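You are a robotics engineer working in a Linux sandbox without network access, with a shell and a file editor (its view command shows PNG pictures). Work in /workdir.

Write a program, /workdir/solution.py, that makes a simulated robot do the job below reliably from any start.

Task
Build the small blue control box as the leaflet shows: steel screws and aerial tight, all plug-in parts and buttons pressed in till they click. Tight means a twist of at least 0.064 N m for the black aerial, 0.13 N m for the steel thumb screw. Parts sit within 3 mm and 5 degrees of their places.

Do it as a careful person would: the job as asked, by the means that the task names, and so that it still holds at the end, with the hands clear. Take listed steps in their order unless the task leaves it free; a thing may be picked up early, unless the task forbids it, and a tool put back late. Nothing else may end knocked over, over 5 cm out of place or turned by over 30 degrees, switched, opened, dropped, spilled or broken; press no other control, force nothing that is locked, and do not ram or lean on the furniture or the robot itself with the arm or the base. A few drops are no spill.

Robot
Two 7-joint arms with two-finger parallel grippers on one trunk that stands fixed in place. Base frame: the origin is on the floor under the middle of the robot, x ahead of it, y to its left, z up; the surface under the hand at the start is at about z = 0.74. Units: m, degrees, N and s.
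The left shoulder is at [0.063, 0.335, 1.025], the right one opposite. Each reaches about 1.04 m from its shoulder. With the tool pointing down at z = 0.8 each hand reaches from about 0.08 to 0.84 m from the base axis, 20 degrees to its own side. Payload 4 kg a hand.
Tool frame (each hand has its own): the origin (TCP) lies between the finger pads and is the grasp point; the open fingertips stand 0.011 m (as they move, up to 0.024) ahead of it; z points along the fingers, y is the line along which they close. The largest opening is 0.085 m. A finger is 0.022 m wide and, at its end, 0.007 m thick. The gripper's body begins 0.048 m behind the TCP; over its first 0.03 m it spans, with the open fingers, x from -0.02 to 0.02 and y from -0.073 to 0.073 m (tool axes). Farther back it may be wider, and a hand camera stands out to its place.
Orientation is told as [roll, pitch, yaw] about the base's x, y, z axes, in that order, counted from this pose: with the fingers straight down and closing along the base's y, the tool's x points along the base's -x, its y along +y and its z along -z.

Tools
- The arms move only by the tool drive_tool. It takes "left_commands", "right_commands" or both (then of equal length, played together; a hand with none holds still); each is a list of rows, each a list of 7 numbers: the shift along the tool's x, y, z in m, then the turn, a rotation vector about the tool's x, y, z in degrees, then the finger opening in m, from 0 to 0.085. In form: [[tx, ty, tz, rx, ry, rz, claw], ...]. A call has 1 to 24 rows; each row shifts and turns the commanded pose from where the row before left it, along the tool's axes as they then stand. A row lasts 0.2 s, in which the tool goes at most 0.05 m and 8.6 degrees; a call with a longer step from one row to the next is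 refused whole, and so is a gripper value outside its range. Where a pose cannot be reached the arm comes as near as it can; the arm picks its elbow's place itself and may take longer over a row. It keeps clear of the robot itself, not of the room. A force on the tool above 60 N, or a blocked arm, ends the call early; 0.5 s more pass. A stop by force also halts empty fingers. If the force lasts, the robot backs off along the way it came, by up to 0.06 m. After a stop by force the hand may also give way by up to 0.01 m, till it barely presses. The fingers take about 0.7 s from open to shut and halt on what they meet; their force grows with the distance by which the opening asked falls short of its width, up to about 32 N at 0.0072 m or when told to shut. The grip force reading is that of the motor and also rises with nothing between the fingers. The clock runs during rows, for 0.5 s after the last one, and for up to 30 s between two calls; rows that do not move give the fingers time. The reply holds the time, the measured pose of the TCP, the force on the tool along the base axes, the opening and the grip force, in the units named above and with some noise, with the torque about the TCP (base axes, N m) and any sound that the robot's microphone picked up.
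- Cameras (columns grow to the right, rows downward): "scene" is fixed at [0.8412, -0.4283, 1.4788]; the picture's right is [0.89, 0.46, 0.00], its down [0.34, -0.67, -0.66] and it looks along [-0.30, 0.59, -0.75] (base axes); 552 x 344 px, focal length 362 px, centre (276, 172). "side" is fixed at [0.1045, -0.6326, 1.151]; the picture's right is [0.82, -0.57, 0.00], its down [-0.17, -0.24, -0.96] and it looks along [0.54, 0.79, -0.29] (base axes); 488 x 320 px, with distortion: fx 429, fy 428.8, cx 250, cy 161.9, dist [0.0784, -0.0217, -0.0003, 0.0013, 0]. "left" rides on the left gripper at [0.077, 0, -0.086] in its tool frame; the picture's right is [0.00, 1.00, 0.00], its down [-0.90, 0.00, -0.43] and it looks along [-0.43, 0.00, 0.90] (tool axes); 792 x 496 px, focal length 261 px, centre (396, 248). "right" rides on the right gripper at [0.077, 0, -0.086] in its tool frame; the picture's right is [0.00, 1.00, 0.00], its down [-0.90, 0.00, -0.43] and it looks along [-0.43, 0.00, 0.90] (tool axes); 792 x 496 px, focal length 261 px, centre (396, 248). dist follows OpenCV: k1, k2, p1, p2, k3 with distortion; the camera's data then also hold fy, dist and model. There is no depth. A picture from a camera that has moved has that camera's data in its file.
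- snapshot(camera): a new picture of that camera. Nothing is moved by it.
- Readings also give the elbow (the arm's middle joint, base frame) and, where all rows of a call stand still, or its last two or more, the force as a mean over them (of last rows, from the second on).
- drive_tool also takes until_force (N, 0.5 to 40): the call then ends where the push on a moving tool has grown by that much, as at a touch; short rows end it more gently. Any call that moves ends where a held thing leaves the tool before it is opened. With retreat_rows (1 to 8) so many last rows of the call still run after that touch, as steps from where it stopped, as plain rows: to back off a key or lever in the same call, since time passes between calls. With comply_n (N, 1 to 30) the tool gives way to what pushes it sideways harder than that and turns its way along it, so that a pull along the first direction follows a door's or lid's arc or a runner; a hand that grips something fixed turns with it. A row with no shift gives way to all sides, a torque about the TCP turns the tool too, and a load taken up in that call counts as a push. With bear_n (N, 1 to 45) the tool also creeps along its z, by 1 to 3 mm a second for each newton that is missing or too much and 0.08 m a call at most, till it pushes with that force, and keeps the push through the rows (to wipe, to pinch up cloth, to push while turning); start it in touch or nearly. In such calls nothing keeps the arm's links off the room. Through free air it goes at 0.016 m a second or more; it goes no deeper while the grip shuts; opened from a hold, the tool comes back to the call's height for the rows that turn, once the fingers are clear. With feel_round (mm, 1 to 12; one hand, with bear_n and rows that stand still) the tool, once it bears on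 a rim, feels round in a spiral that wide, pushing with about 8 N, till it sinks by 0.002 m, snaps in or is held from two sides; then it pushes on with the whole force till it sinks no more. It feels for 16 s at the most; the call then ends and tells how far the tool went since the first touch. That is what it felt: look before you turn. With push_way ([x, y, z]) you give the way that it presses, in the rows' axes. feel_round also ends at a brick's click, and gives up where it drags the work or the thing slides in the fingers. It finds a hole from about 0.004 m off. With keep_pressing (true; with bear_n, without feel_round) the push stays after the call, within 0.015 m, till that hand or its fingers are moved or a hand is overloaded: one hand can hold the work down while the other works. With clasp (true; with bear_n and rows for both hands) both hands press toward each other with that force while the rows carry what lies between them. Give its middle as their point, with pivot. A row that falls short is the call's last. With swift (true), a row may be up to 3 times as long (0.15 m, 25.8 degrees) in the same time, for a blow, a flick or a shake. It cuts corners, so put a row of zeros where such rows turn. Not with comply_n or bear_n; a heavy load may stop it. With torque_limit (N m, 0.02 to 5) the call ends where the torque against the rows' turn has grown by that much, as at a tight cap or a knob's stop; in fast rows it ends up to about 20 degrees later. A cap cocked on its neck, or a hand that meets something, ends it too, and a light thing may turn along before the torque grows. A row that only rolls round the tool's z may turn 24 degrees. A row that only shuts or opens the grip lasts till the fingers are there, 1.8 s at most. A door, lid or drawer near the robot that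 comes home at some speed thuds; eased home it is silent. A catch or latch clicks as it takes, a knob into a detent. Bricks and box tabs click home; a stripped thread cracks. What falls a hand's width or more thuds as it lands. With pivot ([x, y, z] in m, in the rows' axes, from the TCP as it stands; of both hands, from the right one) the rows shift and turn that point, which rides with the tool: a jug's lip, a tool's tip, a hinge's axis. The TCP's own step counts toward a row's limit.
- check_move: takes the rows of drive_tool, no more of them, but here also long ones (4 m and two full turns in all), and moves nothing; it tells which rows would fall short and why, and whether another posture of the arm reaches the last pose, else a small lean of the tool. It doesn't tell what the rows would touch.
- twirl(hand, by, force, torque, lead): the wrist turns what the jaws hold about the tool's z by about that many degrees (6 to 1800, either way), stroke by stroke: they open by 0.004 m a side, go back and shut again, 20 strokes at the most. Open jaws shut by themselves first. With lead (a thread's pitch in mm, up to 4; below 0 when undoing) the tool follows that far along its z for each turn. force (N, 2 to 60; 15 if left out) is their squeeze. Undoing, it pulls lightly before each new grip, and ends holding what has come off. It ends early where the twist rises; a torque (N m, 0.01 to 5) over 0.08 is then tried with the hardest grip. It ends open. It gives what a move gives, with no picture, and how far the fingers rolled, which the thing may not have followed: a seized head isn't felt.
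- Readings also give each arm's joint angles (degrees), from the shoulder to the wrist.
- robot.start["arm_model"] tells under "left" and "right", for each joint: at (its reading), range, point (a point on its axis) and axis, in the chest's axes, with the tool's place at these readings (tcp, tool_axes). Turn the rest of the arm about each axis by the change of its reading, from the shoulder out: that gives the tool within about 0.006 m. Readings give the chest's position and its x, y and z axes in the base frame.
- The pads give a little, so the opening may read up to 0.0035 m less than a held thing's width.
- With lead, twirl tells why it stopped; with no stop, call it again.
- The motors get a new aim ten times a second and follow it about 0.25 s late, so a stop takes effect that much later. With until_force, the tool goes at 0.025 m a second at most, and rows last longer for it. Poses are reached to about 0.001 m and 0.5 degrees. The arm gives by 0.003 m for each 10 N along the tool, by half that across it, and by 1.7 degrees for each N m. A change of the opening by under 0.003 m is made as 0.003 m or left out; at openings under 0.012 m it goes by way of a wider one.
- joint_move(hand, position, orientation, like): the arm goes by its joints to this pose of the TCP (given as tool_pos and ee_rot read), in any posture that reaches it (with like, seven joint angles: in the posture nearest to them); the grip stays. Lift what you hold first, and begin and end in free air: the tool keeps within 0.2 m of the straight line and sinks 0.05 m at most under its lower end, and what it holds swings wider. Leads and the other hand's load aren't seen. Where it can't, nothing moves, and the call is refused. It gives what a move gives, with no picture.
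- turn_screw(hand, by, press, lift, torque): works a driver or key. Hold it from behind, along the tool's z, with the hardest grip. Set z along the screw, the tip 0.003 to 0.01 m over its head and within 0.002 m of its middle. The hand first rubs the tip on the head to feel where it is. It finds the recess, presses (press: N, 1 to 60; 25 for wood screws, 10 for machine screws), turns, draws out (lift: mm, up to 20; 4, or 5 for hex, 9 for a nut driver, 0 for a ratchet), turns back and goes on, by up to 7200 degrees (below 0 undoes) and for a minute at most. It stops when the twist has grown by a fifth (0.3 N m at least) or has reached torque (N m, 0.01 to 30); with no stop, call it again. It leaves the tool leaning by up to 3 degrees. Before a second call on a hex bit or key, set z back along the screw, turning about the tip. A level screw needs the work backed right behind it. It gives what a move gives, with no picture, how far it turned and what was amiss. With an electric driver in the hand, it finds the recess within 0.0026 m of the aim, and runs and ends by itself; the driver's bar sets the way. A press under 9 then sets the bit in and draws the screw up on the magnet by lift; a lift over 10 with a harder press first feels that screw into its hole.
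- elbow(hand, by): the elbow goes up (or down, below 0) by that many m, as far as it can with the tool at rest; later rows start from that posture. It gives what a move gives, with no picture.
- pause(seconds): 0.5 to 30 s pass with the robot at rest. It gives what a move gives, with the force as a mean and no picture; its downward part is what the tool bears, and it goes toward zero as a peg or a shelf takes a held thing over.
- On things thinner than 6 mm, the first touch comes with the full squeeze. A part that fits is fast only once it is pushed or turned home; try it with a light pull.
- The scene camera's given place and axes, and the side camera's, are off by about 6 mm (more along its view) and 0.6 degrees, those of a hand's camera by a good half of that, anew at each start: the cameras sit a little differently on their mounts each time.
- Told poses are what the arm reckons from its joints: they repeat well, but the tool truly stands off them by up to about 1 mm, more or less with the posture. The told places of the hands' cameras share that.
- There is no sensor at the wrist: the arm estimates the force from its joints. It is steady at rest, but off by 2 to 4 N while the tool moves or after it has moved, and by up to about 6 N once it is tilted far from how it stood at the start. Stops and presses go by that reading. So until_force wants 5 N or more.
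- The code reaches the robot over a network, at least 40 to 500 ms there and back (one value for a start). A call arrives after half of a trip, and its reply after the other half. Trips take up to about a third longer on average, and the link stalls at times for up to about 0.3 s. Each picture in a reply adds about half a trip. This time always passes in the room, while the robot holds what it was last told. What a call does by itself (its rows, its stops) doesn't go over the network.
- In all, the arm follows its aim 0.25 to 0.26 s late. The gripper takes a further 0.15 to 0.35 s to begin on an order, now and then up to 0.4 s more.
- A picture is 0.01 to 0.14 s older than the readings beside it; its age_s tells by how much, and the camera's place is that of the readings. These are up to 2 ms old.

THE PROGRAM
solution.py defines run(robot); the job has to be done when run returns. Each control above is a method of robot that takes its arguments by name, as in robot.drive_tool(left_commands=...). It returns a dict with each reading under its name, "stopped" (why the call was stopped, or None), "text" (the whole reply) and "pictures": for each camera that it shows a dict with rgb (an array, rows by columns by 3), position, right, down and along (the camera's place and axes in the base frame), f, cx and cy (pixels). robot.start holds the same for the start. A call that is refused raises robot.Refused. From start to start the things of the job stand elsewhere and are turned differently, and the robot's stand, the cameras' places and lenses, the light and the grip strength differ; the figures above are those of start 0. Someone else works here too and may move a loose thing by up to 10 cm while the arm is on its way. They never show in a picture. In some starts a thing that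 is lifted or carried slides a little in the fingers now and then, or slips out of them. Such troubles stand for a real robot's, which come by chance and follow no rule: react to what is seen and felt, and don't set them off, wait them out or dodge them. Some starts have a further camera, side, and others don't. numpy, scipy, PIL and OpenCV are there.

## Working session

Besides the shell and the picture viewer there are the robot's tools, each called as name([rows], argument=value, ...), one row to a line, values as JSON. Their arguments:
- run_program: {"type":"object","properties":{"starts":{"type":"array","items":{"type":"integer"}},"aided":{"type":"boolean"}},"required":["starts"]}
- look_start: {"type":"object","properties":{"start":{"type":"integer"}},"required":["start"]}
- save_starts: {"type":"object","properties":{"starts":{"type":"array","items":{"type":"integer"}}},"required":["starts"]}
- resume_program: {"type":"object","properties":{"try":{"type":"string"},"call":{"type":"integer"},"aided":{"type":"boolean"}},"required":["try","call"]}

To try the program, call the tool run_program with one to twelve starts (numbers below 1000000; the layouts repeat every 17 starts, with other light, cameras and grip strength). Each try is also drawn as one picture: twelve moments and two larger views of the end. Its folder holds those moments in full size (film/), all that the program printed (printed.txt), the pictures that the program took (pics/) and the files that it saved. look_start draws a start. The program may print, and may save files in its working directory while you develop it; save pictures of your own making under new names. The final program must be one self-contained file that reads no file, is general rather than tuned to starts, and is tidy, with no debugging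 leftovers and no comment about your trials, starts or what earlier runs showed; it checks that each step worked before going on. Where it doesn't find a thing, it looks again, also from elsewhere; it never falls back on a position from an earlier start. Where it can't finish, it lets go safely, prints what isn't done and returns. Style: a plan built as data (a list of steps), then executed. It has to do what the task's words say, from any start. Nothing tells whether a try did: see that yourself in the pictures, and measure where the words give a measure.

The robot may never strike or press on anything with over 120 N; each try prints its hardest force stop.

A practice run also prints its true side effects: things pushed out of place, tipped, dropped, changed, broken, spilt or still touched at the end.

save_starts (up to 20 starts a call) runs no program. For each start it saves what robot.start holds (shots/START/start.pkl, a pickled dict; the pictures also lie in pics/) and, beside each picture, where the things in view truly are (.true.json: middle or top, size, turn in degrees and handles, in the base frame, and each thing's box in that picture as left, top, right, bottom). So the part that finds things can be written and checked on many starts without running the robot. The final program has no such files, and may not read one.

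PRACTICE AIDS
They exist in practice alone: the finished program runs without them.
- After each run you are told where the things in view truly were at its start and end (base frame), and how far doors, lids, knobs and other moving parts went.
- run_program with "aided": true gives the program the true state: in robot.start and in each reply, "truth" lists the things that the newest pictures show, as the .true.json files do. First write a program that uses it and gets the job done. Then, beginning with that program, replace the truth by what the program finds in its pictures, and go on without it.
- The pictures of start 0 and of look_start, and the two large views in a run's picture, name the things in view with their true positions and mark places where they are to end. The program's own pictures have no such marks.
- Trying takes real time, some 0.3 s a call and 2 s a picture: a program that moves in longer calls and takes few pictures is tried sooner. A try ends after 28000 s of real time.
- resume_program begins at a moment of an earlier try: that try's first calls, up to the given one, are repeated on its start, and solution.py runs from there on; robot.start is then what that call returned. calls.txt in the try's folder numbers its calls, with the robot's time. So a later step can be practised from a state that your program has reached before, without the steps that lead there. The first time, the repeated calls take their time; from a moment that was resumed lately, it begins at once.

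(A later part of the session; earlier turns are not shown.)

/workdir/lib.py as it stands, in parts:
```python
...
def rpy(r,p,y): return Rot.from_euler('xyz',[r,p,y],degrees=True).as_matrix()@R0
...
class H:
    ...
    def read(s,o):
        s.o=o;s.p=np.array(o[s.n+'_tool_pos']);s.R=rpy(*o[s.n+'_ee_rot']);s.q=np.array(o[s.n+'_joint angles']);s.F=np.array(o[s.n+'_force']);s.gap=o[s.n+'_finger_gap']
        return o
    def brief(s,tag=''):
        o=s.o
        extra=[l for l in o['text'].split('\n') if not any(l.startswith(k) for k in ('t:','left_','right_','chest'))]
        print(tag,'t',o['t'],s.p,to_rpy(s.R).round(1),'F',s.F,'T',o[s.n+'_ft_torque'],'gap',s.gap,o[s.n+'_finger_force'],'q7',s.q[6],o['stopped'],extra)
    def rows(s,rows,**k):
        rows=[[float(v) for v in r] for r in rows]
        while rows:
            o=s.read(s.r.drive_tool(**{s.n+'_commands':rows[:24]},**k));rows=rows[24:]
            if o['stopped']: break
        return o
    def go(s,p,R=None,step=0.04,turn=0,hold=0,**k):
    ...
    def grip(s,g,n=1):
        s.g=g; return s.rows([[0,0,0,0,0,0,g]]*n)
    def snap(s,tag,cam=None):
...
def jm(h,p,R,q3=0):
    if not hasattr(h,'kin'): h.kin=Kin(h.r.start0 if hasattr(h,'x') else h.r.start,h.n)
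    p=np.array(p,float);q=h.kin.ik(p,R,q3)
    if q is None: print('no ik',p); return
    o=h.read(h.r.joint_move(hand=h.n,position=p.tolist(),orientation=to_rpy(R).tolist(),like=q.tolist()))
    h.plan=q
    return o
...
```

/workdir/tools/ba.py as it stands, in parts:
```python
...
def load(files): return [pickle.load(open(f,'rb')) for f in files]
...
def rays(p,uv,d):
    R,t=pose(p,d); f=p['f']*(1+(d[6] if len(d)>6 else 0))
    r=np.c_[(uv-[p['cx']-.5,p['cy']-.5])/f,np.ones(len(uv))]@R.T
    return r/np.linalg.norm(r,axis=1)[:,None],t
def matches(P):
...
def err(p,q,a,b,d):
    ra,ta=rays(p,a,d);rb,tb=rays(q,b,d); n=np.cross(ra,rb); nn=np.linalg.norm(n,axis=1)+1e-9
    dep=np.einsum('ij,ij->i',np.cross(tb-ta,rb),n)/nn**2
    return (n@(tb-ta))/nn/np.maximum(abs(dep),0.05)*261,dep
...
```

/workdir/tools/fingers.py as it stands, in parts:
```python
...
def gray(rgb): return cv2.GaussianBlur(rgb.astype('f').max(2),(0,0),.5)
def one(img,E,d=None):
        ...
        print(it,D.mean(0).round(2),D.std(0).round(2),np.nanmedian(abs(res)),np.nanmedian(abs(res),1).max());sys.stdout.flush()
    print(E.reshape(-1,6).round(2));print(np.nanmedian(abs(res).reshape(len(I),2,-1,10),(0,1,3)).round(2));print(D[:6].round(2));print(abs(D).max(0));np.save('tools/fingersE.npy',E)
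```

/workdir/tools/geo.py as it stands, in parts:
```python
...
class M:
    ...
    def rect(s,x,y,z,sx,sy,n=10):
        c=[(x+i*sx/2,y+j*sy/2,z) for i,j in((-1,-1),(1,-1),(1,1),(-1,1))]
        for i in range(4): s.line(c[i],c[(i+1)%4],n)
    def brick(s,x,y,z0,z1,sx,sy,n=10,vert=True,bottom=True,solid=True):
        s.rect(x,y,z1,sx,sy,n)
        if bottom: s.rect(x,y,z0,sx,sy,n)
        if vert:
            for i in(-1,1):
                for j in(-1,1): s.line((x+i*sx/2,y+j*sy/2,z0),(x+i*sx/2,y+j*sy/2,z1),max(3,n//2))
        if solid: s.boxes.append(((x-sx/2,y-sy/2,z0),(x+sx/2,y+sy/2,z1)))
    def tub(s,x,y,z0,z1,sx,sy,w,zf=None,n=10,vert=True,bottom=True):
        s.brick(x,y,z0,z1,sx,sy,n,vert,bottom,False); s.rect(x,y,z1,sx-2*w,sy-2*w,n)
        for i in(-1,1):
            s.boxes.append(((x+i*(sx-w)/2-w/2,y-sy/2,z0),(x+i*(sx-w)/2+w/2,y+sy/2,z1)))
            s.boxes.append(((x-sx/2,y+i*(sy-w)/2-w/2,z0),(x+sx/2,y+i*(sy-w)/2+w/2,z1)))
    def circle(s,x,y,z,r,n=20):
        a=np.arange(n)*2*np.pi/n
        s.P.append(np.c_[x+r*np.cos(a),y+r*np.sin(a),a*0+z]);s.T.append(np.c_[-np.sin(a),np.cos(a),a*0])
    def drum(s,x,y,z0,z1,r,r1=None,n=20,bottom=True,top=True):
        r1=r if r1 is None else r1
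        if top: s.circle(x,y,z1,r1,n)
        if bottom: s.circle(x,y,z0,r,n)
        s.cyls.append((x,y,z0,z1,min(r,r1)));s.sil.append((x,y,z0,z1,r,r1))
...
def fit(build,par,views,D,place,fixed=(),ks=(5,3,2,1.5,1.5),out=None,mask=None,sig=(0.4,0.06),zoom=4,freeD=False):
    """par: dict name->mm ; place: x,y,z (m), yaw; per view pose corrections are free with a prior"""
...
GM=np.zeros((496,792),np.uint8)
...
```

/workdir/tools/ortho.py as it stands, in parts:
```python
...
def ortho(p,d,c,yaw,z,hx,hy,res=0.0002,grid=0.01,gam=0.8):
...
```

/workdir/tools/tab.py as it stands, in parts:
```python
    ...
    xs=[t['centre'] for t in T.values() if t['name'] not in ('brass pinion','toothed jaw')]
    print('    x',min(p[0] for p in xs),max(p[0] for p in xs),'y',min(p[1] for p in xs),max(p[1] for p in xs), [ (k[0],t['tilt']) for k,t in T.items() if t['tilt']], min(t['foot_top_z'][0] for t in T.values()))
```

View /workdir/view/a.png

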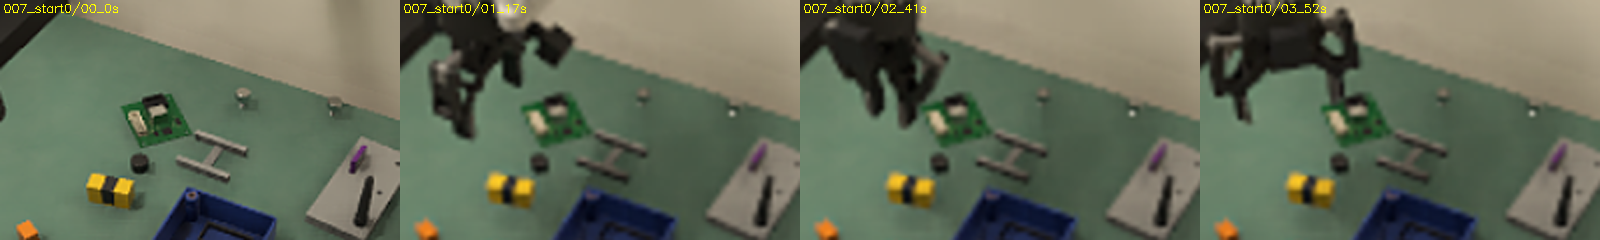

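```bash
cd /workdir; cat > tools/m2.py <<'E'
from geo import *
import fingers as FG
E=np.load('tools/fingersE.npy'); E=FG.TC+(E-FG.TC)*1.04; np.save('tools/fingersE2.npy',E)
def S(n,r='004'): return pickle.load(open(f'/workdir/runs/{r}_start0/snaps/{n}.pkl','rb'))
ds=np.array([FG.one(FG.gray(S(n,r)['rgb']),E)[0] for n,r in(('box270','004'),('lid200','004'),('leaf0.12_0.12','004'),('board42','004'),('mush30','007'),('screw40','007'),('hand90_0.085','007'))]);print(ds.round(2))
d=ds[:4].mean(0);D=np.r_[d[:3]*1e-3,np.radians(d[3:])];np.save('tools/D0.npy',D)
import ba,glob
P=ba.load([f for f in glob.glob('runs/00[47]_start0/snaps/*.pkl') if 'hand' not in f]);Mx=ba.matches(P)
n=len(P)
def f(x):
    e=x[7:].reshape(-1,6);r=[]
    for i,j,a,b in Mx:
        ra,ta=ba.rays(P[i],a,np.r_[x[:6]+e[i],x[6]]);rb,tb=ba.rays(P[j],b,np.r_[x[:6]+e[j],x[6]]);nn=np.cross(ra,rb);l=np.linalg.norm(nn,axis=1)+1e-9
        dep=np.einsum('ij,ij->i',np.cross(tb-ta,rb),nn)/l**2;q=(nn@(tb-ta))/l/np.maximum(abs(dep),.05)*261/.4;r.append(np.sign(q)*np.sqrt(np.log1p(q*q)))
    return np.r_[np.concatenate(r),(e/np.repeat([3e-4,1e-3],3)).ravel()]
r=least_squares(f,np.r_[D,0,np.zeros(6*n)],x_scale=1e-3,max_nfev=8);x=r.x;sd=np.sqrt(np.diag(np.linalg.inv(r.jac.T@r.jac)))
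print(x[:3]*1e3,np.degrees(x[3:6]),x[6],sd[:7]*1e3,len(Mx))
E
time python3 tools/m2.py
```

```text
[[-0.68  1.61 -4.14 -0.15 -0.23 -0.29]
 [-0.7   1.64 -4.14 -0.13 -0.22 -0.32]
 [-0.7   1.61 -4.21 -0.09 -0.22 -0.31]
 [-0.7   1.71 -4.18 -0.08 -0.21 -0.28]
 [-0.67  1.58 -4.62  0.   -0.24 -0.31]
 [-0.56  1.55 -4.63 -0.01 -0.36 -0.38]
 [-2.61 -3.23 -6.35  0.09  0.28 -0.11]]
[-0.86053861  1.59604168 -5.2959281 ] [-0.1151257  -0.12518416 -0.33953707] 0.001343397270826445 [0.08913459 0.20620726 0.25327654 0.80247485 0.41769891 0.41773326
 1.41715736] 200
real	1m39.234s
user	1m43.207s
sys	0m0.795s
```

```bash
cd /workdir; cat > tools/m1.py <<'E'
from geo import *
def S(n,r='004'): return pickle.load(open(f'/workdir/runs/{r}_start0/snaps/{n}.pkl','rb'))
D=np.r_[np.array([-.8,1.6,-5.3])*1e-3,np.radians([-.11,-.16,-.32])]
def box(q):
    m=M(); m.tub(0,0,0,q.h,q.L,q.W,q.w,n=24,vert=False,bottom=False)
    for s in(-1,1):
        m.drum(s*q.bx,s*q.by,3,q.bh,q.br,bottom=False); m.circle(s*q.bx,s*q.by,q.bh,q.ir); m.circle(s*q.bx,s*q.by,q.bh,q.hr)
    m.tub(q.ax,q.ay,q.f,q.ah,q.aL,q.aW,q.aw,vert=False)
    m.rect(0,0,q.f,q.L-2*q.w,q.W-2*q.w)
    for x,y in((q.p0,q.py),(q.p0,-q.py),(q.p1,-q.py),(q.p1,q.py)):
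        m.drum(x,y+q.pc,q.f,q.ph,q.pr,n=12)
        if (x,y)!=(q.p1,q.py): m.drum(x,y+q.pc,q.ph,q.nh,q.nr,n=8,top=False,bottom=False)
    return m
def lid(q):
    m=M(); m.brick(0,0,q.h0,q.h,q.L,q.W,24,vert=False)
    for s in(-1,1): m.circle(s*q.bx,s*q.by,q.h,q.hr)
    m.drum(q.yx,q.yy,q.h,q.yh,q.yr,n=40); m.drum(q.yx,q.yy,q.yh,q.sh,q.sr)
    for x in(q.x0,q.x1,q.x2): m.drum(x,q.y0,q.h,q.ch,q.cr,n=30); m.drum(x,q.y0,q.ch,q.th,q.tr)
    m.tub(q.fx,q.fy,q.h,q.fh,q.fL,q.fL,q.fw,vert=False)
    m.drum(q.ax,q.ay,q.h,q.ah,q.ar); m.drum(q.ax,q.ay,q.ah,q.nh,q.nr,n=10)
    return m
def board(q):
    m=M(); m.brick(0,0,0,q.h,q.L,q.W,20,vert=False,bottom=False)
    for x,y in((-1,1),(-1,-1),(1,-1)): m.circle(x*q.hx,y*q.hy,q.h,q.hr)
    m.brick(q.cx,q.cy,q.h,q.ch,q.cL,q.cW)
    m.tub(q.rx,q.ry,q.h,q.rh,q.rL,q.rW,q.rw)
    m.tub(q.sx,q.sy,q.h,q.sh,q.sL,q.sW,q.sw)
    return m
if __name__=='__main__':
    V=[S('box%d'%a) for a in(270,200,130,60)]
    fit(box,dict(h=44,L=160,W=110,w=3,bx=69,by=44,bh=44,br=7.4,ir=4.8,hr=3,ax=-52,ay=5.5,f=4,ah=12,aL=29,aW=57,aw=2.5,p0=-19,p1=51,py=29,pc=-4,ph=11,pr=4,nh=16,nr=2),V,D,(.5995,.059,.74,-88.4),fixed=['Z'],mask=GM,out='view/a.png',zoom=1.6,ks=(3,2,1.5,1.5))
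    V=[S('lid30','007')]+[S('lid%d'%a) for a in(270,200,130)]
    fit(lid,dict(h0=6,h=10,L=160,W=110,bx=69,by=44,hr=3,yx=-4,yy=18,yh=24,yr=19,sh=31,sr=4.8,x0=-32,x1=12,x2=56,y0=-28,ch=14,cr=13,th=21,tr=4.8,fx=37,fy=16,fh=15,fL=32,fw=2.5,ax=-60,ay=36,ah=13,ar=7,nh=21,nr=2.2),V,D,(.6215,-.1355,.74,-91.3),fixed=['Z'],mask=GM,out='view/b.png',zoom=1.8,ks=(3,2,1.5,1.5))
    V=[S('board50','007'),S('board100','007')]+[S('board%d'%a) for a in(42,132,222,312)]+[S('board-50','007')]
    fit(board,dict(h=1.6,L=82,W=70,hx=35,hy=29,hr=2.7,cx=0,cy=-3,ch=20,cL=14,cW=19,rx=26,ry=-8,rh=10,rL=22,rW=28,rw=2.5,sx=-1,sy=25,sh=10,sL=38,sW=12,sw=2.5),V,D,(.435,.255,.74,138),fixed=['Z'],mask=GM,out='view/c.png',zoom=2.5,ks=(6,4,3,2,1.5,1.5))
    cv2.imwrite('view/a.png',np.vstack([cv2.imread('view/%s.png'%a) for a in 'abc']))
E
time python3 tools/m1.py
```

```text
h=43.61(0.28) L=160.12(0.31) W=110.09(0.21) w=2.81(0.02) bx=69.14(0.13) by=44.10(0.09) bh=43.80(0.28) br=7.42(0.03) ir=4.67(0.02) hr=3.20(0.02) ax=-51.31(0.10) ay=5.77(0.03) f=5.94(0.35) ah=12.95(0.35) aL=27.14(0.08) aW=56.94(0.13) aw=1.57(0.04) p0=-18.99(0.05) p1=50.91(0.10) py=28.85(0.06) pc=-4.09(0.03) ph=11.93(0.35) pr=4.23(0.02) nh=15.86(5.00) nr=2.03(0.03) X=-0.04(0.11) Y=0.19(0.11) A=0.09(0.02)
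h0=5.91(0.24) h=9.67(0.20) L=159.95(0.19) W=110.15(0.13) bx=69.12(0.09) by=44.11(0.06) hr=2.91(0.02) yx=-4.10(0.03) yy=18.06(0.03) yh=23.61(0.19) yr=19.06(0.03) sh=30.08(0.21) sr=4.82(0.02) x0=-32.06(0.05) x1=11.97(0.03) x2=56.03(0.07) y0=-28.05(0.04) ch=13.69(0.20) cr=13.24(0.02) th=20.90(0.20) tr=4.76(0.02) fx=36.97(0.05) fy=15.97(0.04) fh=14.41(0.20) fL=32.50(0.06) fw=1.60(0.03) ax=-60.15(0.08) ay=36.05(0.05) ah=12.31(0.22) ar=6.88(0.03) nh=20.76(0.23) nr=1.94(0.03) X=-0.04(0.11) Y=0.22(0.11) A=0.19(0.02)
h=1.71(0.15) L=82.45(0.09) W=70.16(0.08) hx=35.08(0.04) hy=29.08(0.04) hr=2.60(0.02) cx=-2.88(0.03) cy=-2.04(0.02) ch=19.59(0.14) cL=15.94(0.05) cW=19.89(0.04) rx=25.14(0.03) ry=-7.95(0.03) rh=10.91(0.15) rL=22.70(0.04) rW=28.63(0.05) rw=1.75(0.02) sx=-2.89(0.03) sy=25.13(0.03) sh=11.03(0.15) sL=36.99(0.05) sW=12.83(0.03) sw=1.95(0.02) X=0.09(0.08) Y=0.25(0.08) A=0.03(0.03)
real	0m22.605s
user	0m33.284s
sys	0m0.188s
```

View /workdir/view/a.png

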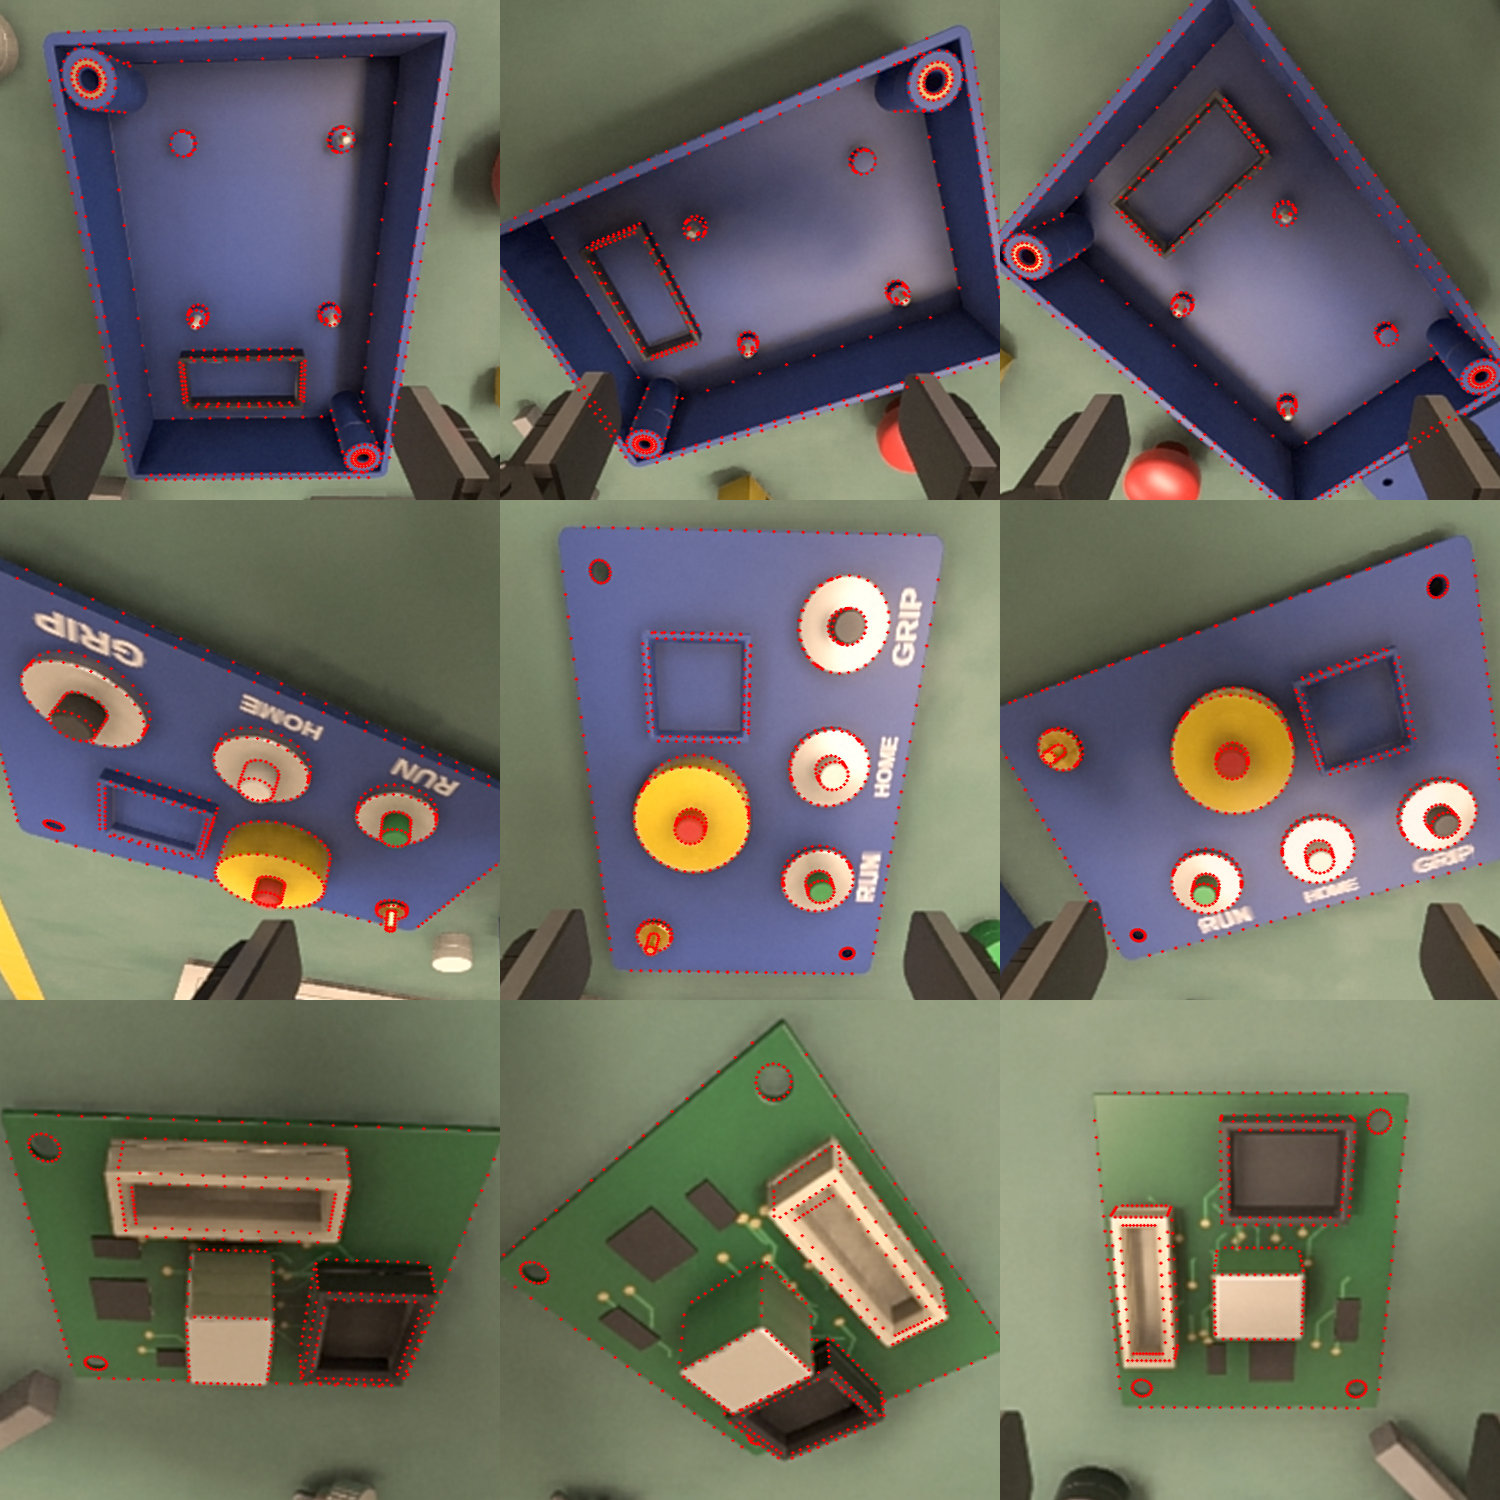

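```bash
cd /workdir; cat > tools/m3.py <<'E'
from m1 import *
def mush(q):
    m=M(); m.drum(0,0,0,q.h0,q.r0,top=False); m.drum(0,0,q.h0,q.h1,q.r1,n=30); return m
def btn(q):
    m=M(); m.drum(0,0,0,q.h,q.r,n=30); return m
def cub(q):
    m=M(); m.brick(0,0,0,q.h,q.L,q.W); return m
def hold(q):
    m=M(); m.brick(0,0,0,q.h,q.L,q.W,20); m.circle(q.x0,q.y0,q.h,q.r); m.circle(q.x1,q.y0,q.h,q.r)
    m.brick(q.cx,q.cy,q.h,q.ch,q.cL,q.cW,bottom=False); m.drum(q.ax,q.ay,q.h,q.ah,q.ar); m.drum(q.ax,q.ay,q.ah,q.th,q.r0,q.r1,bottom=False); return m
def rest(q):
    m=M()
    for s in(-1,1): m.brick(s*q.x,0,0,q.h,q.w,q.L)
    m.brick(0,0,0,q.h2,2*q.x-q.w,q.w2,vert=False); return m
def screw(q):
    m=M(); m.drum(0,0,0,q.h0,q.r0,top=False,n=8); m.drum(0,0,q.h0,q.h1,q.r1,top=False,n=10); m.drum(0,0,q.h1,q.h2,q.r2); return m
K=dict(fixed=['Z'],mask=GM,ks=(6,4,3,2,1.5,1.5))
fit(mush,dict(h0=14,r0=10,h1=23,r1=19),[S('mush%d'%a,'007') for a in(-60,30,100)],D,(.495,.015,.74,0),out='view/a.png',zoom=4,**K)
fit(btn,dict(h=15,r=11),[S('board50','007'),S('batt45','007'),S('board222'),S('batt167')],D,(.459,.172,.74,0),**K)
fit(cub,dict(h=26,L=16,W=22),[S('mush%d'%a,'007') for a in(-60,30,100)],D,(.408,.013,.74,-117),**K)
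fit(cub,dict(h=28,L=22,W=50),[S('batt45','007')]+[S('batt%d'%a) for a in(77,167,257)],D,(.455,.112,.74,-77),**K)
fit(hold,dict(h=14,L=150,W=72,x0=-52,x1=0,y0=22,r=2.8,cx=-27,cy=-20,ch=33,cL=32,cW=6,ax=55,ay=22,ah=28,ar=7.5,th=88,r0=6,r1=4.5),[S('hold%d'%a,'007') for a in(-30,40,100)]+[S('holder%d'%a) for a in(185,95,30)],D,(.712,.256,.74,-95),out='view/b.png',zoom=1.8,**K)
fit(rest,dict(x=25,h=12,w=8,L=70,h2=4,w2=10),[S('board50','007'),S('board-50','007'),S('board222'),S('box130'),S('holder95')],D,(.53,.225,.74,-90),**K)
fit(screw,dict(h0=8,r0=2.5,h1=13,r1=5,h2=25,r2=9),[S('screw100','007'),S('hold40','007'),S('hold100','007'),S('holder185')],D,(.633,.369,.74,0),out='view/c.png',zoom=7,**K)
from ortho import ortho
a=ortho(S('tile80','007'),D,(.737,.082),-90,.755,.025,.025,.0001,grid=.005); b=ortho(S('box270'),D,(.737,.082),-90,.755,.025,.025,.0001,grid=.005)
c=cv2.resize(S('screw40','007')['rgb'][110:195,460:545,::-1],(500,500),interpolation=cv2.INTER_CUBIC)
cv2.imwrite('view/a.png',np.vstack([cv2.imread('view/%s.png'%a) for a in 'abc']+[np.hstack([a[:500,:500],b[:500,:500],c])])[::1])
cv2.imwrite('view/a.png',cv2.resize(cv2.imread('view/a.png'),None,fx=.75,fy=.75,interpolation=cv2.INTER_AREA))
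det=cv2.aruco.ArucoDetector(cv2.aruco.getPredefinedDictionary(cv2.aruco.DICT_4X4_1000))
print(det.detectMarkers(cv2.resize(b,None,fx=.3,fy=.3))[:2])
for n in('leaf_above','leaf0.04_-0.12','leaf0.04_0.04'):
    im=S(n)['rgb']; c,i,_=det.detectMarkers(cv2.resize(im,None,fx=3,fy=3,interpolation=cv2.INTER_CUBIC)); print(n,[(((np.array([792,496])-k[0]/3)).round().tolist(),j) for k,j in zip(c,i if i is not None else [])])
E
time python3 tools/m3.py
```

```text
h0=15.69(0.14) r0=10.56(0.12) h1=23.68(0.13) r1=18.99(0.04) X=0.06(0.15) Y=0.83(0.14) A=1.46(1.85)
h=14.49(0.08) r=10.73(0.02) X=-0.16(0.12) Y=0.25(0.12) A=-0.04(5.00)
h=25.04(0.08) L=16.15(0.05) W=22.22(0.04) X=-0.28(0.13) Y=0.59(0.14) A=-0.13(0.13)
h=26.99(0.12) L=22.12(0.05) W=50.39(0.07) X=-0.25(0.11) Y=0.46(0.11) A=-0.16(0.07)
h=13.67(0.18) L=150.27(0.14) W=72.23(0.08) x0=-55.10(0.07) x1=-0.01(0.04) y0=22.03(0.04) r=2.92(0.02) cx=-28.14(0.04) cy=-20.01(0.04) ch=32.37(0.17) cL=31.76(0.06) cW=5.96(0.05) ax=55.06(0.06) ay=22.15(0.04) ah=28.40(0.24) ar=7.57(0.03) th=85.45(0.16) r0=6.82(0.07) r1=4.50(0.03) X=-0.30(0.10) Y=-0.05(0.09) A=0.20(0.02)
x=25.00(0.02) h=11.32(0.05) w=7.73(0.03) L=69.77(0.06) h2=3.23(0.05) w2=11.67(0.06) X=-0.24(0.11) Y=0.29(0.11) A=-0.02(0.03)
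h0=9.20(0.36) r0=2.49(0.06) h1=14.20(0.17) r1=5.67(0.28) h2=23.80(0.13) r2=9.37(0.05) X=-0.36(0.13) Y=0.45(0.19) A=-3.01(1.71)
((), None)
leaf_above []
leaf0.04_-0.12 []
leaf0.04_0.04 []
real	0m20.610s
user	0m32.772s
sys	0m0.192s
```

View /workdir/view/a.png

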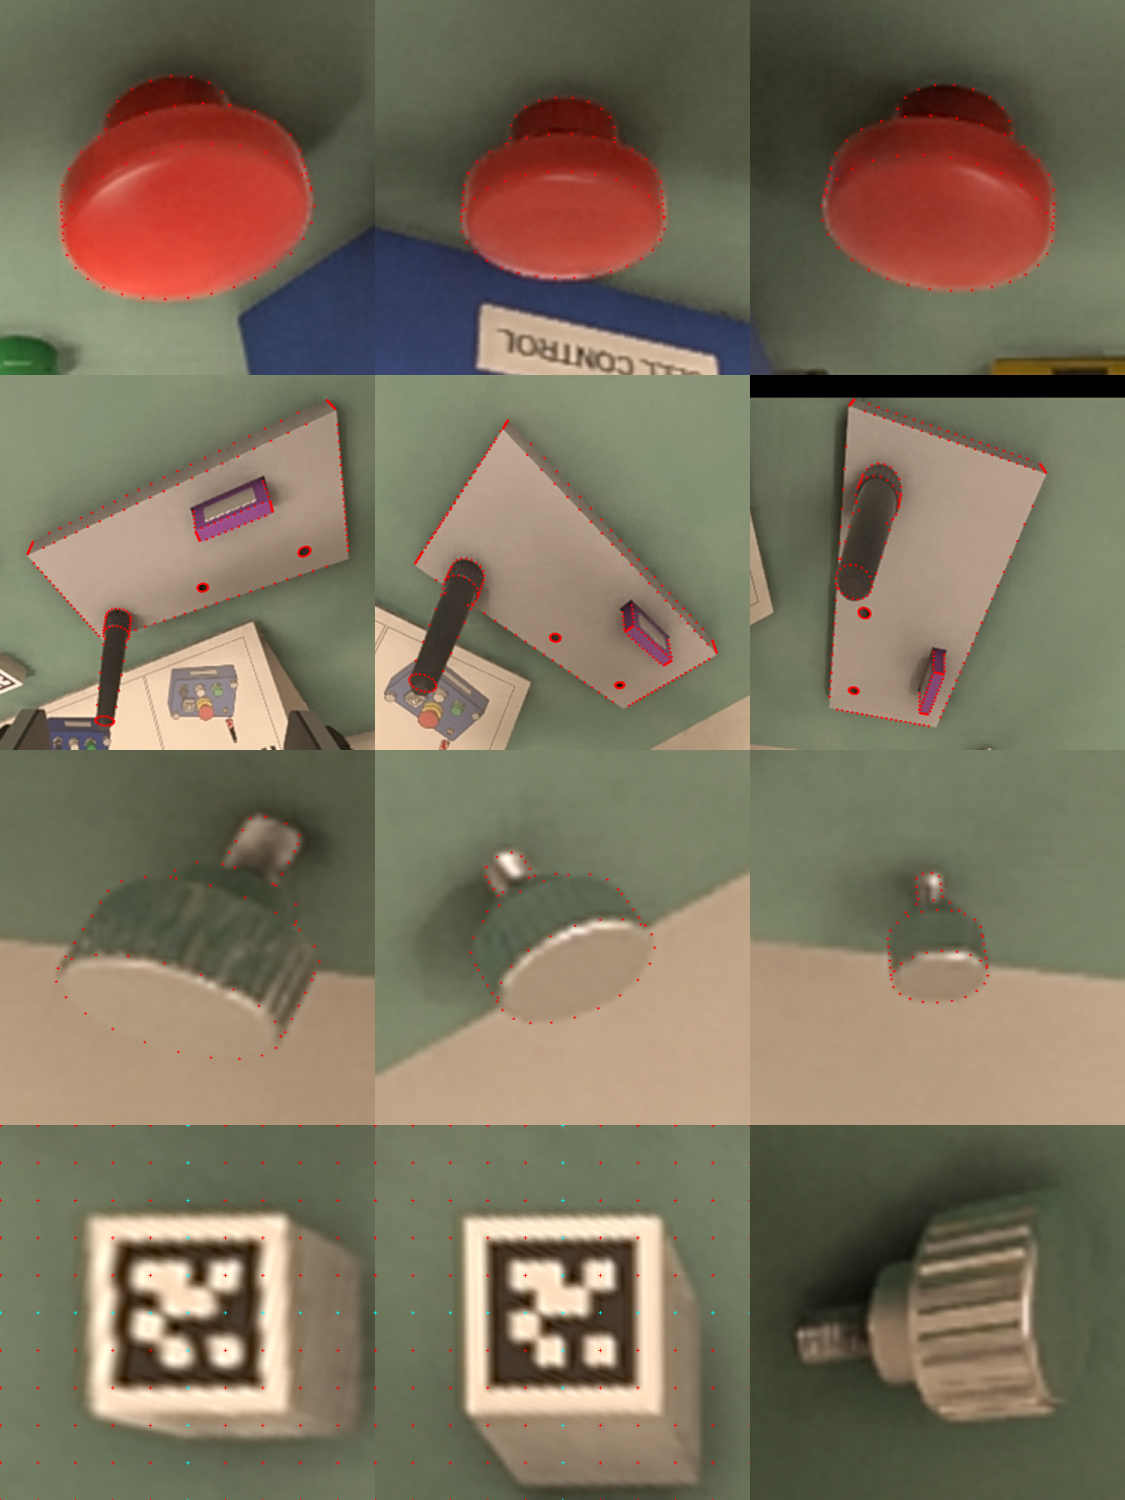

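```bash
cd /workdir; cat > tools/t.py <<'E'
from m1 import *
im=S('leaf_above')['rgb'][:,:,::-1]
# lid-drawing points (in the rotated, 1.4x montage) -> lid mm
pts=np.array([(1384,596),(1265,853),(1212,701),(1427,712),(1307,787),(1310,686)],float)-[784,462]
uv=np.c_[680-1-pts[:,0]/1.4,330-1-pts[:,1]/1.4]
mm=np.array([(69,44),(-69,-44),(-60,36),(56,-28),(-32,-28),(-4,18)],float)
Hm,_=cv2.findHomography(uv,np.c_[mm[:,0]+90,65-mm[:,1]]*5)
a=cv2.warpPerspective(im,Hm,(900,650),flags=cv2.INTER_CUBIC)
b=cv2.resize(S('leaf0.04_0.04')['rgb'][::-1,::-1,::-1][230:380,470:620],(650,650),interpolation=cv2.INTER_CUBIC)
cv2.imwrite('view/a.png',cv2.resize(np.hstack([a,b]),None,fx=.7,fy=.7,interpolation=cv2.INTER_AREA))
E
python3 tools/t.py
```

```text
(no output)
```

View /workdir/view/a.png

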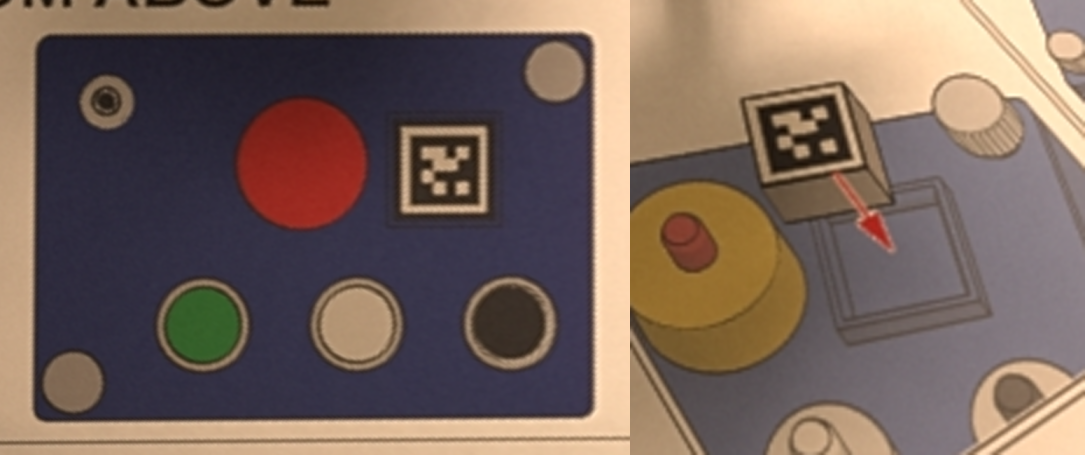

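```bash
cd /workdir; python3 - <<'E'
s=open('lib.py').read()
s=s.replace("""        print(tag,'t',o['t']""","""        extra=[l.replace("; the commanded pose now lies on the row's line, as far along as the tool got",'').replace('the force on the tool changed by as much as was asked','F') for l in extra if 'joints allow' not in l and 'so far' not in l]
        print(tag,'t',o['t']""").replace("s.q[6],o['stopped'],extra)","s.q[6],extra)")
open('lib.py','w').write(s)
E
cat > phys.py <<'E'
import sys; sys.path.insert(0,'/workdir')
from lib import *
def tip(g): return (10.4+np.sqrt(57.15**2-(g/2-5.5)**2)-43.44)
def Rz(a): return Rot.from_euler('z',a,degrees=True).as_matrix()
def truth(robot,name,cam='scene'):
    t=robot.snapshot(camera=cam)['truth']; t=t['things'] if isinstance(t,dict) else t
    return [x for x in t if name in x['name']]
BOX=np.array([.5995,.0592,.74]);BY=-88.3
def pick(h,c,yaw,w,tz,extra=8):
    # c: xy, tz: tip height over table (mm)
    p=np.array([c[0],c[1],.74+(tz+tip(w))/1e3]);R=rpy(0,0,yaw)
    h.g=(w+extra)/1e3; jm(h,[*p[:2],0.87],R); h.go(p+[0,0,.03],R,hold=2); h.go(p,R,step=.01,hold=1,until_force=8);h.brief('at'); h.grip(0,1); h.brief('grip'); h.go([*p[:2],0.87],R,hold=1); h.brief('lift')
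def put(h,xy,yaw,w,tz,depth,tag,force=20,open_=8):
    p=BOX+Rz(BY)@np.array([xy[0],xy[1],tz+tip(w)])/1e3;R=rpy(0,0,yaw)
    jm(h,[*p[:2],0.87],R); h.go(p+[0,0,depth/1e3+.004],R,hold=2);h.go(p+[0,0,depth/1e3+.003],R,hold=2); h.brief('above'); h.snap(tag); print('seat z',p[2])
    h.go(p-[0,0,.003],R,step=.001,until_force=6); h.brief('touch')
    for f in force: h.rows([[0,0,0,0,0,0,h.g]]*5,bear_n=f); h.brief(f'bear{f}')
    if open_: h.grip((w+open_)/1e3,1);h.brief('open'); h.go([*p[:2],0.87],R)
    return p
E
cat > solution.py <<'E'
import sys; sys.path.insert(0,'/workdir')
from phys import *
def run(robot):
    L=H(robot,'left');Rr=H(robot,'right')
    jm(Rr,[0.35,-0.35,1.0],rpy(0,0,180))
    c=np.array([.4351,.2552,0])+Rz(138)@np.array([-.003,-.002,0])
    pick(L,c,138,20,8,6); put(L,(13,-6),BY,20,20,9,'board',(10,20))
    pick(L,(.4077,.0135),-117,22,13); put(L,(41,-12),BY,22,27,10,'relay',(10,16,24))
    c=np.array([.7117,.256,0])+Rz(-94.8)@np.array([-.028,-.020,0])
    pick(L,c,-94.8,6,20,10); put(L,(13,21),BY,6,14+14,10,'card',(10,16,24))
    pick(L,(.4548,.1124),-77.1,50,12); put(L,(-52,6),BY,50,18,8,'batt',(10,16,24))
    L.go(L.p+[0,0,.0]);L.grip(.085);L.snap('inside')
    print([(t['name'],t['centre'],t['yaw'],t['tilt'],t['foot_top_z']) for t in truth(robot,'','left')])
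E
```

```text
(no output)
```

run_program(starts=[0], aided=true)

```text
start 0: the program ran to its end; ended at 129 s after 64 calls; force stops 0; side effects: none; picture: runs/008_start0/film.png
truly, at the start (base frame, m): blue control box middle [0.6, 0.059, 0.762], turned -88.0 degrees; circuit board middle [0.435, 0.255, 0.75], turned 138.0 degrees; blue box lid middle [0.622, -0.136, 0.756], turned -91.0 degrees; orange relay middle [0.408, 0.013, 0.753], turned -117.0 degrees; radio card middle [0.694, 0.285, 0.759], turned -95.0 degrees; battery pack middle [0.455, 0.112, 0.754], turned -77.0 degrees; steel thumb screw middle [0.522, 0.33, 0.752], turned -149.0 degrees; steel thumb screw middle [0.633, 0.369, 0.752], turned 15.0 degrees; marker tile middle [0.737, 0.082, 0.747], turned -90.0 degrees; green run button middle [0.515, -0.066, 0.747], turned -106.0 degrees; white home button middle [0.695, -0.023, 0.747], turned -151.0 degrees; black grip button middle [0.459, 0.172, 0.747], turned -23.0 degrees; red stop mushroom middle [0.495, 0.015, 0.754], turned -73.0 degrees; black aerial middle [0.729, 0.199, 0.791], turned -95.0 degrees; board rest middle [0.53, 0.225, 0.746], turned -90.0 degrees; small parts holder middle [0.712, 0.256, 0.751], turned -95.0 degrees
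truly, at the end (base frame, m): blue control box middle [0.6, 0.059, 0.762], turned -88.0 degrees; circuit board middle [0.597, 0.042, 0.762], turned -88.0 degrees; blue box lid middle [0.622, -0.136, 0.756], turned -91.0 degrees; orange relay middle [0.589, 0.017, 0.77], turned -88.0 degrees; radio card middle [0.622, 0.047, 0.769], turned -89.0 degrees; battery pack middle [0.604, 0.111, 0.76], turned -88.0 degrees; steel thumb screw middle [0.522, 0.33, 0.752], turned -149.0 degrees; steel thumb screw middle [0.633, 0.369, 0.752], turned 15.0 degrees; marker tile middle [0.737, 0.082, 0.747], turned -90.0 degrees; green run button middle [0.515, -0.066, 0.747], turned -106.0 degrees; white home button middle [0.695, -0.023, 0.747], turned -151.0 degrees; black grip button middle [0.459, 0.172, 0.747], turned -23.0 degrees; red stop mushroom middle [0.495, 0.015, 0.754], turned -73.0 degrees; black aerial middle [0.729, 0.199, 0.791], turned -95.0 degrees; board rest middle [0.53, 0.225, 0.746], turned -90.0 degrees; small parts holder middle [0.712, 0.256, 0.751], turned -95.0 degrees
 -88.5] F [-8.8  7.7 24. ] T [0.11, 0.28, 0.07] gap 0.0061 29.9 q7 -117.1 []
open t 97.9 [0.6227 0.0476 0.7925] [  0.4   0.  -88.5] F [ 0.3  1.7 -2.2] T [-0.16, 0.11, 0.0] gap 0.0139 0.1 q7 -117.1 []
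at t 105.4 [0.4551 0.113  0.7726] [  0.3   0.3 -76.9] F [ 0.4 -0.3 -1.1] T [0.14, 0.04, 0.04] gap 0.0583 0.0 q7 -130.4 []
grip t 107.2 [0.4554 0.1128 0.7731] [  0.3   0.3 -76.9] F [ 0.1 -0.2 -0.8] T [0.13, 0.03, 0.02] gap 0.0499 31.5 q7 -130.4 []
lift t 108.7 [0.4544 0.1124 0.8698] [ -0.   -0.3 -77.4] F [ 1.1  0.8 -2.1] T [0.04, 0.08, -0.03] gap 0.0499 31.6 q7 -129.2 []
above t 113.8 [0.6038 0.1113 0.7899] [ -0.3   0.1 -88.3] F [ 0.8  0.3 -1. ] T [0.08, 0.05, -0.05] gap 0.0499 31.4 q7 -113.0 []
seat z 0.7786803173855107
touch t 117.0 [0.6045 0.1112 0.7848] [ -0.1  -0.1 -88.3] F [ 1.1 -0.3  0.9] T [0.02, 0.09, -0.1] gap 0.0499 31.9 q7 -112.8 ['stopped in row 11 (left hand): F']
bear10 t 118.7 [0.6044 0.1111 0.7842] [  0.1  -0.2 -88.4] F [-1.2  0.1  9. ] T [-0.01, 0.11, -0.09] gap 0.0499 31.1 q7 -112.7 []
bear16 t 120.4 [0.6044 0.1111 0.7789] [  0.1  -0.1 -88.4] F [-2.4 -0.1  9.7] T [0.12, 0.01, 0.09] gap 0.0499 31.4 q7 -112.7 ['heard: snap']
bear24 t 122.2 [0.6044 0.111  0.7788] [  0.2  -0.1 -88.4] F [-7.6  2.2 23.5] T [0.24, 0.13, 0.09] gap 0.0499 32.1 q7 -112.7 []
open t 124.3 [0.6039 0.1114 0.7789] [  0.2   0.  -88.4] F [ 0.4  0.1 -0.1] T [0.11, 0.0, 0.07] gap 0.058 0.1 q7 -112.7 []
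[('blue control box', [0.6, 0.059, 0.762], -88.0, 0, [0.74, 0.784]), ('circuit board', [0.597, 0.042, 0.762], -88.0, 0, [0.752, 0.772]), ('blue box lid', [0.622, -0.136, 0.756], -91.0, 0, [0.74, 0.772]), ('orange relay', [0.589, 0.017, 0.77], -88.0, 0, [0.757, 0.783]), ('radio card', [0.622, 0.047, 0.769], -89.0, 0, [0.756, 0.783]), ('battery pack', [0.604, 0.111, 0.76], -88.0, 0, [0.746, 0.774]), ('steel thumb screw', [0.522, 0.33, 0.752], -149.0, 0, [0.74, 0.765]), ('steel thumb screw', [0.633, 0.369, 0.752], 15.0, 0, [0.74, 0.765]), ('marker tile', [0.737, 0.082, 0.747], -90.0, 0, [0.74, 0.755]), ('green run button', [0.515, -0.066, 0.747], -106.0, 0, [0.74, 0.755]), ('white home button', [0.695, -0.023, 0.747], -151.0, 0, [0.74, 0.755]), ('black grip button', [0.459, 0.172, 0.747], -23.0, 0, [0.74, 0.755]), ('red stop mushroom', [0.495, 0.015, 0.754], -73.0, 0, [0.74, 0.768]), ('black aerial', [0.729, 0.199, 0.791], -95.0, 0, [0.754, 0.829]), ('board rest', [0.53, 0.225, 0.746], -90.0, 0, [0.74, 0.752]), ('small parts holder', [0.712, 0.256, 0.751], -95.0, 0, [0.74, 0.763])]
```

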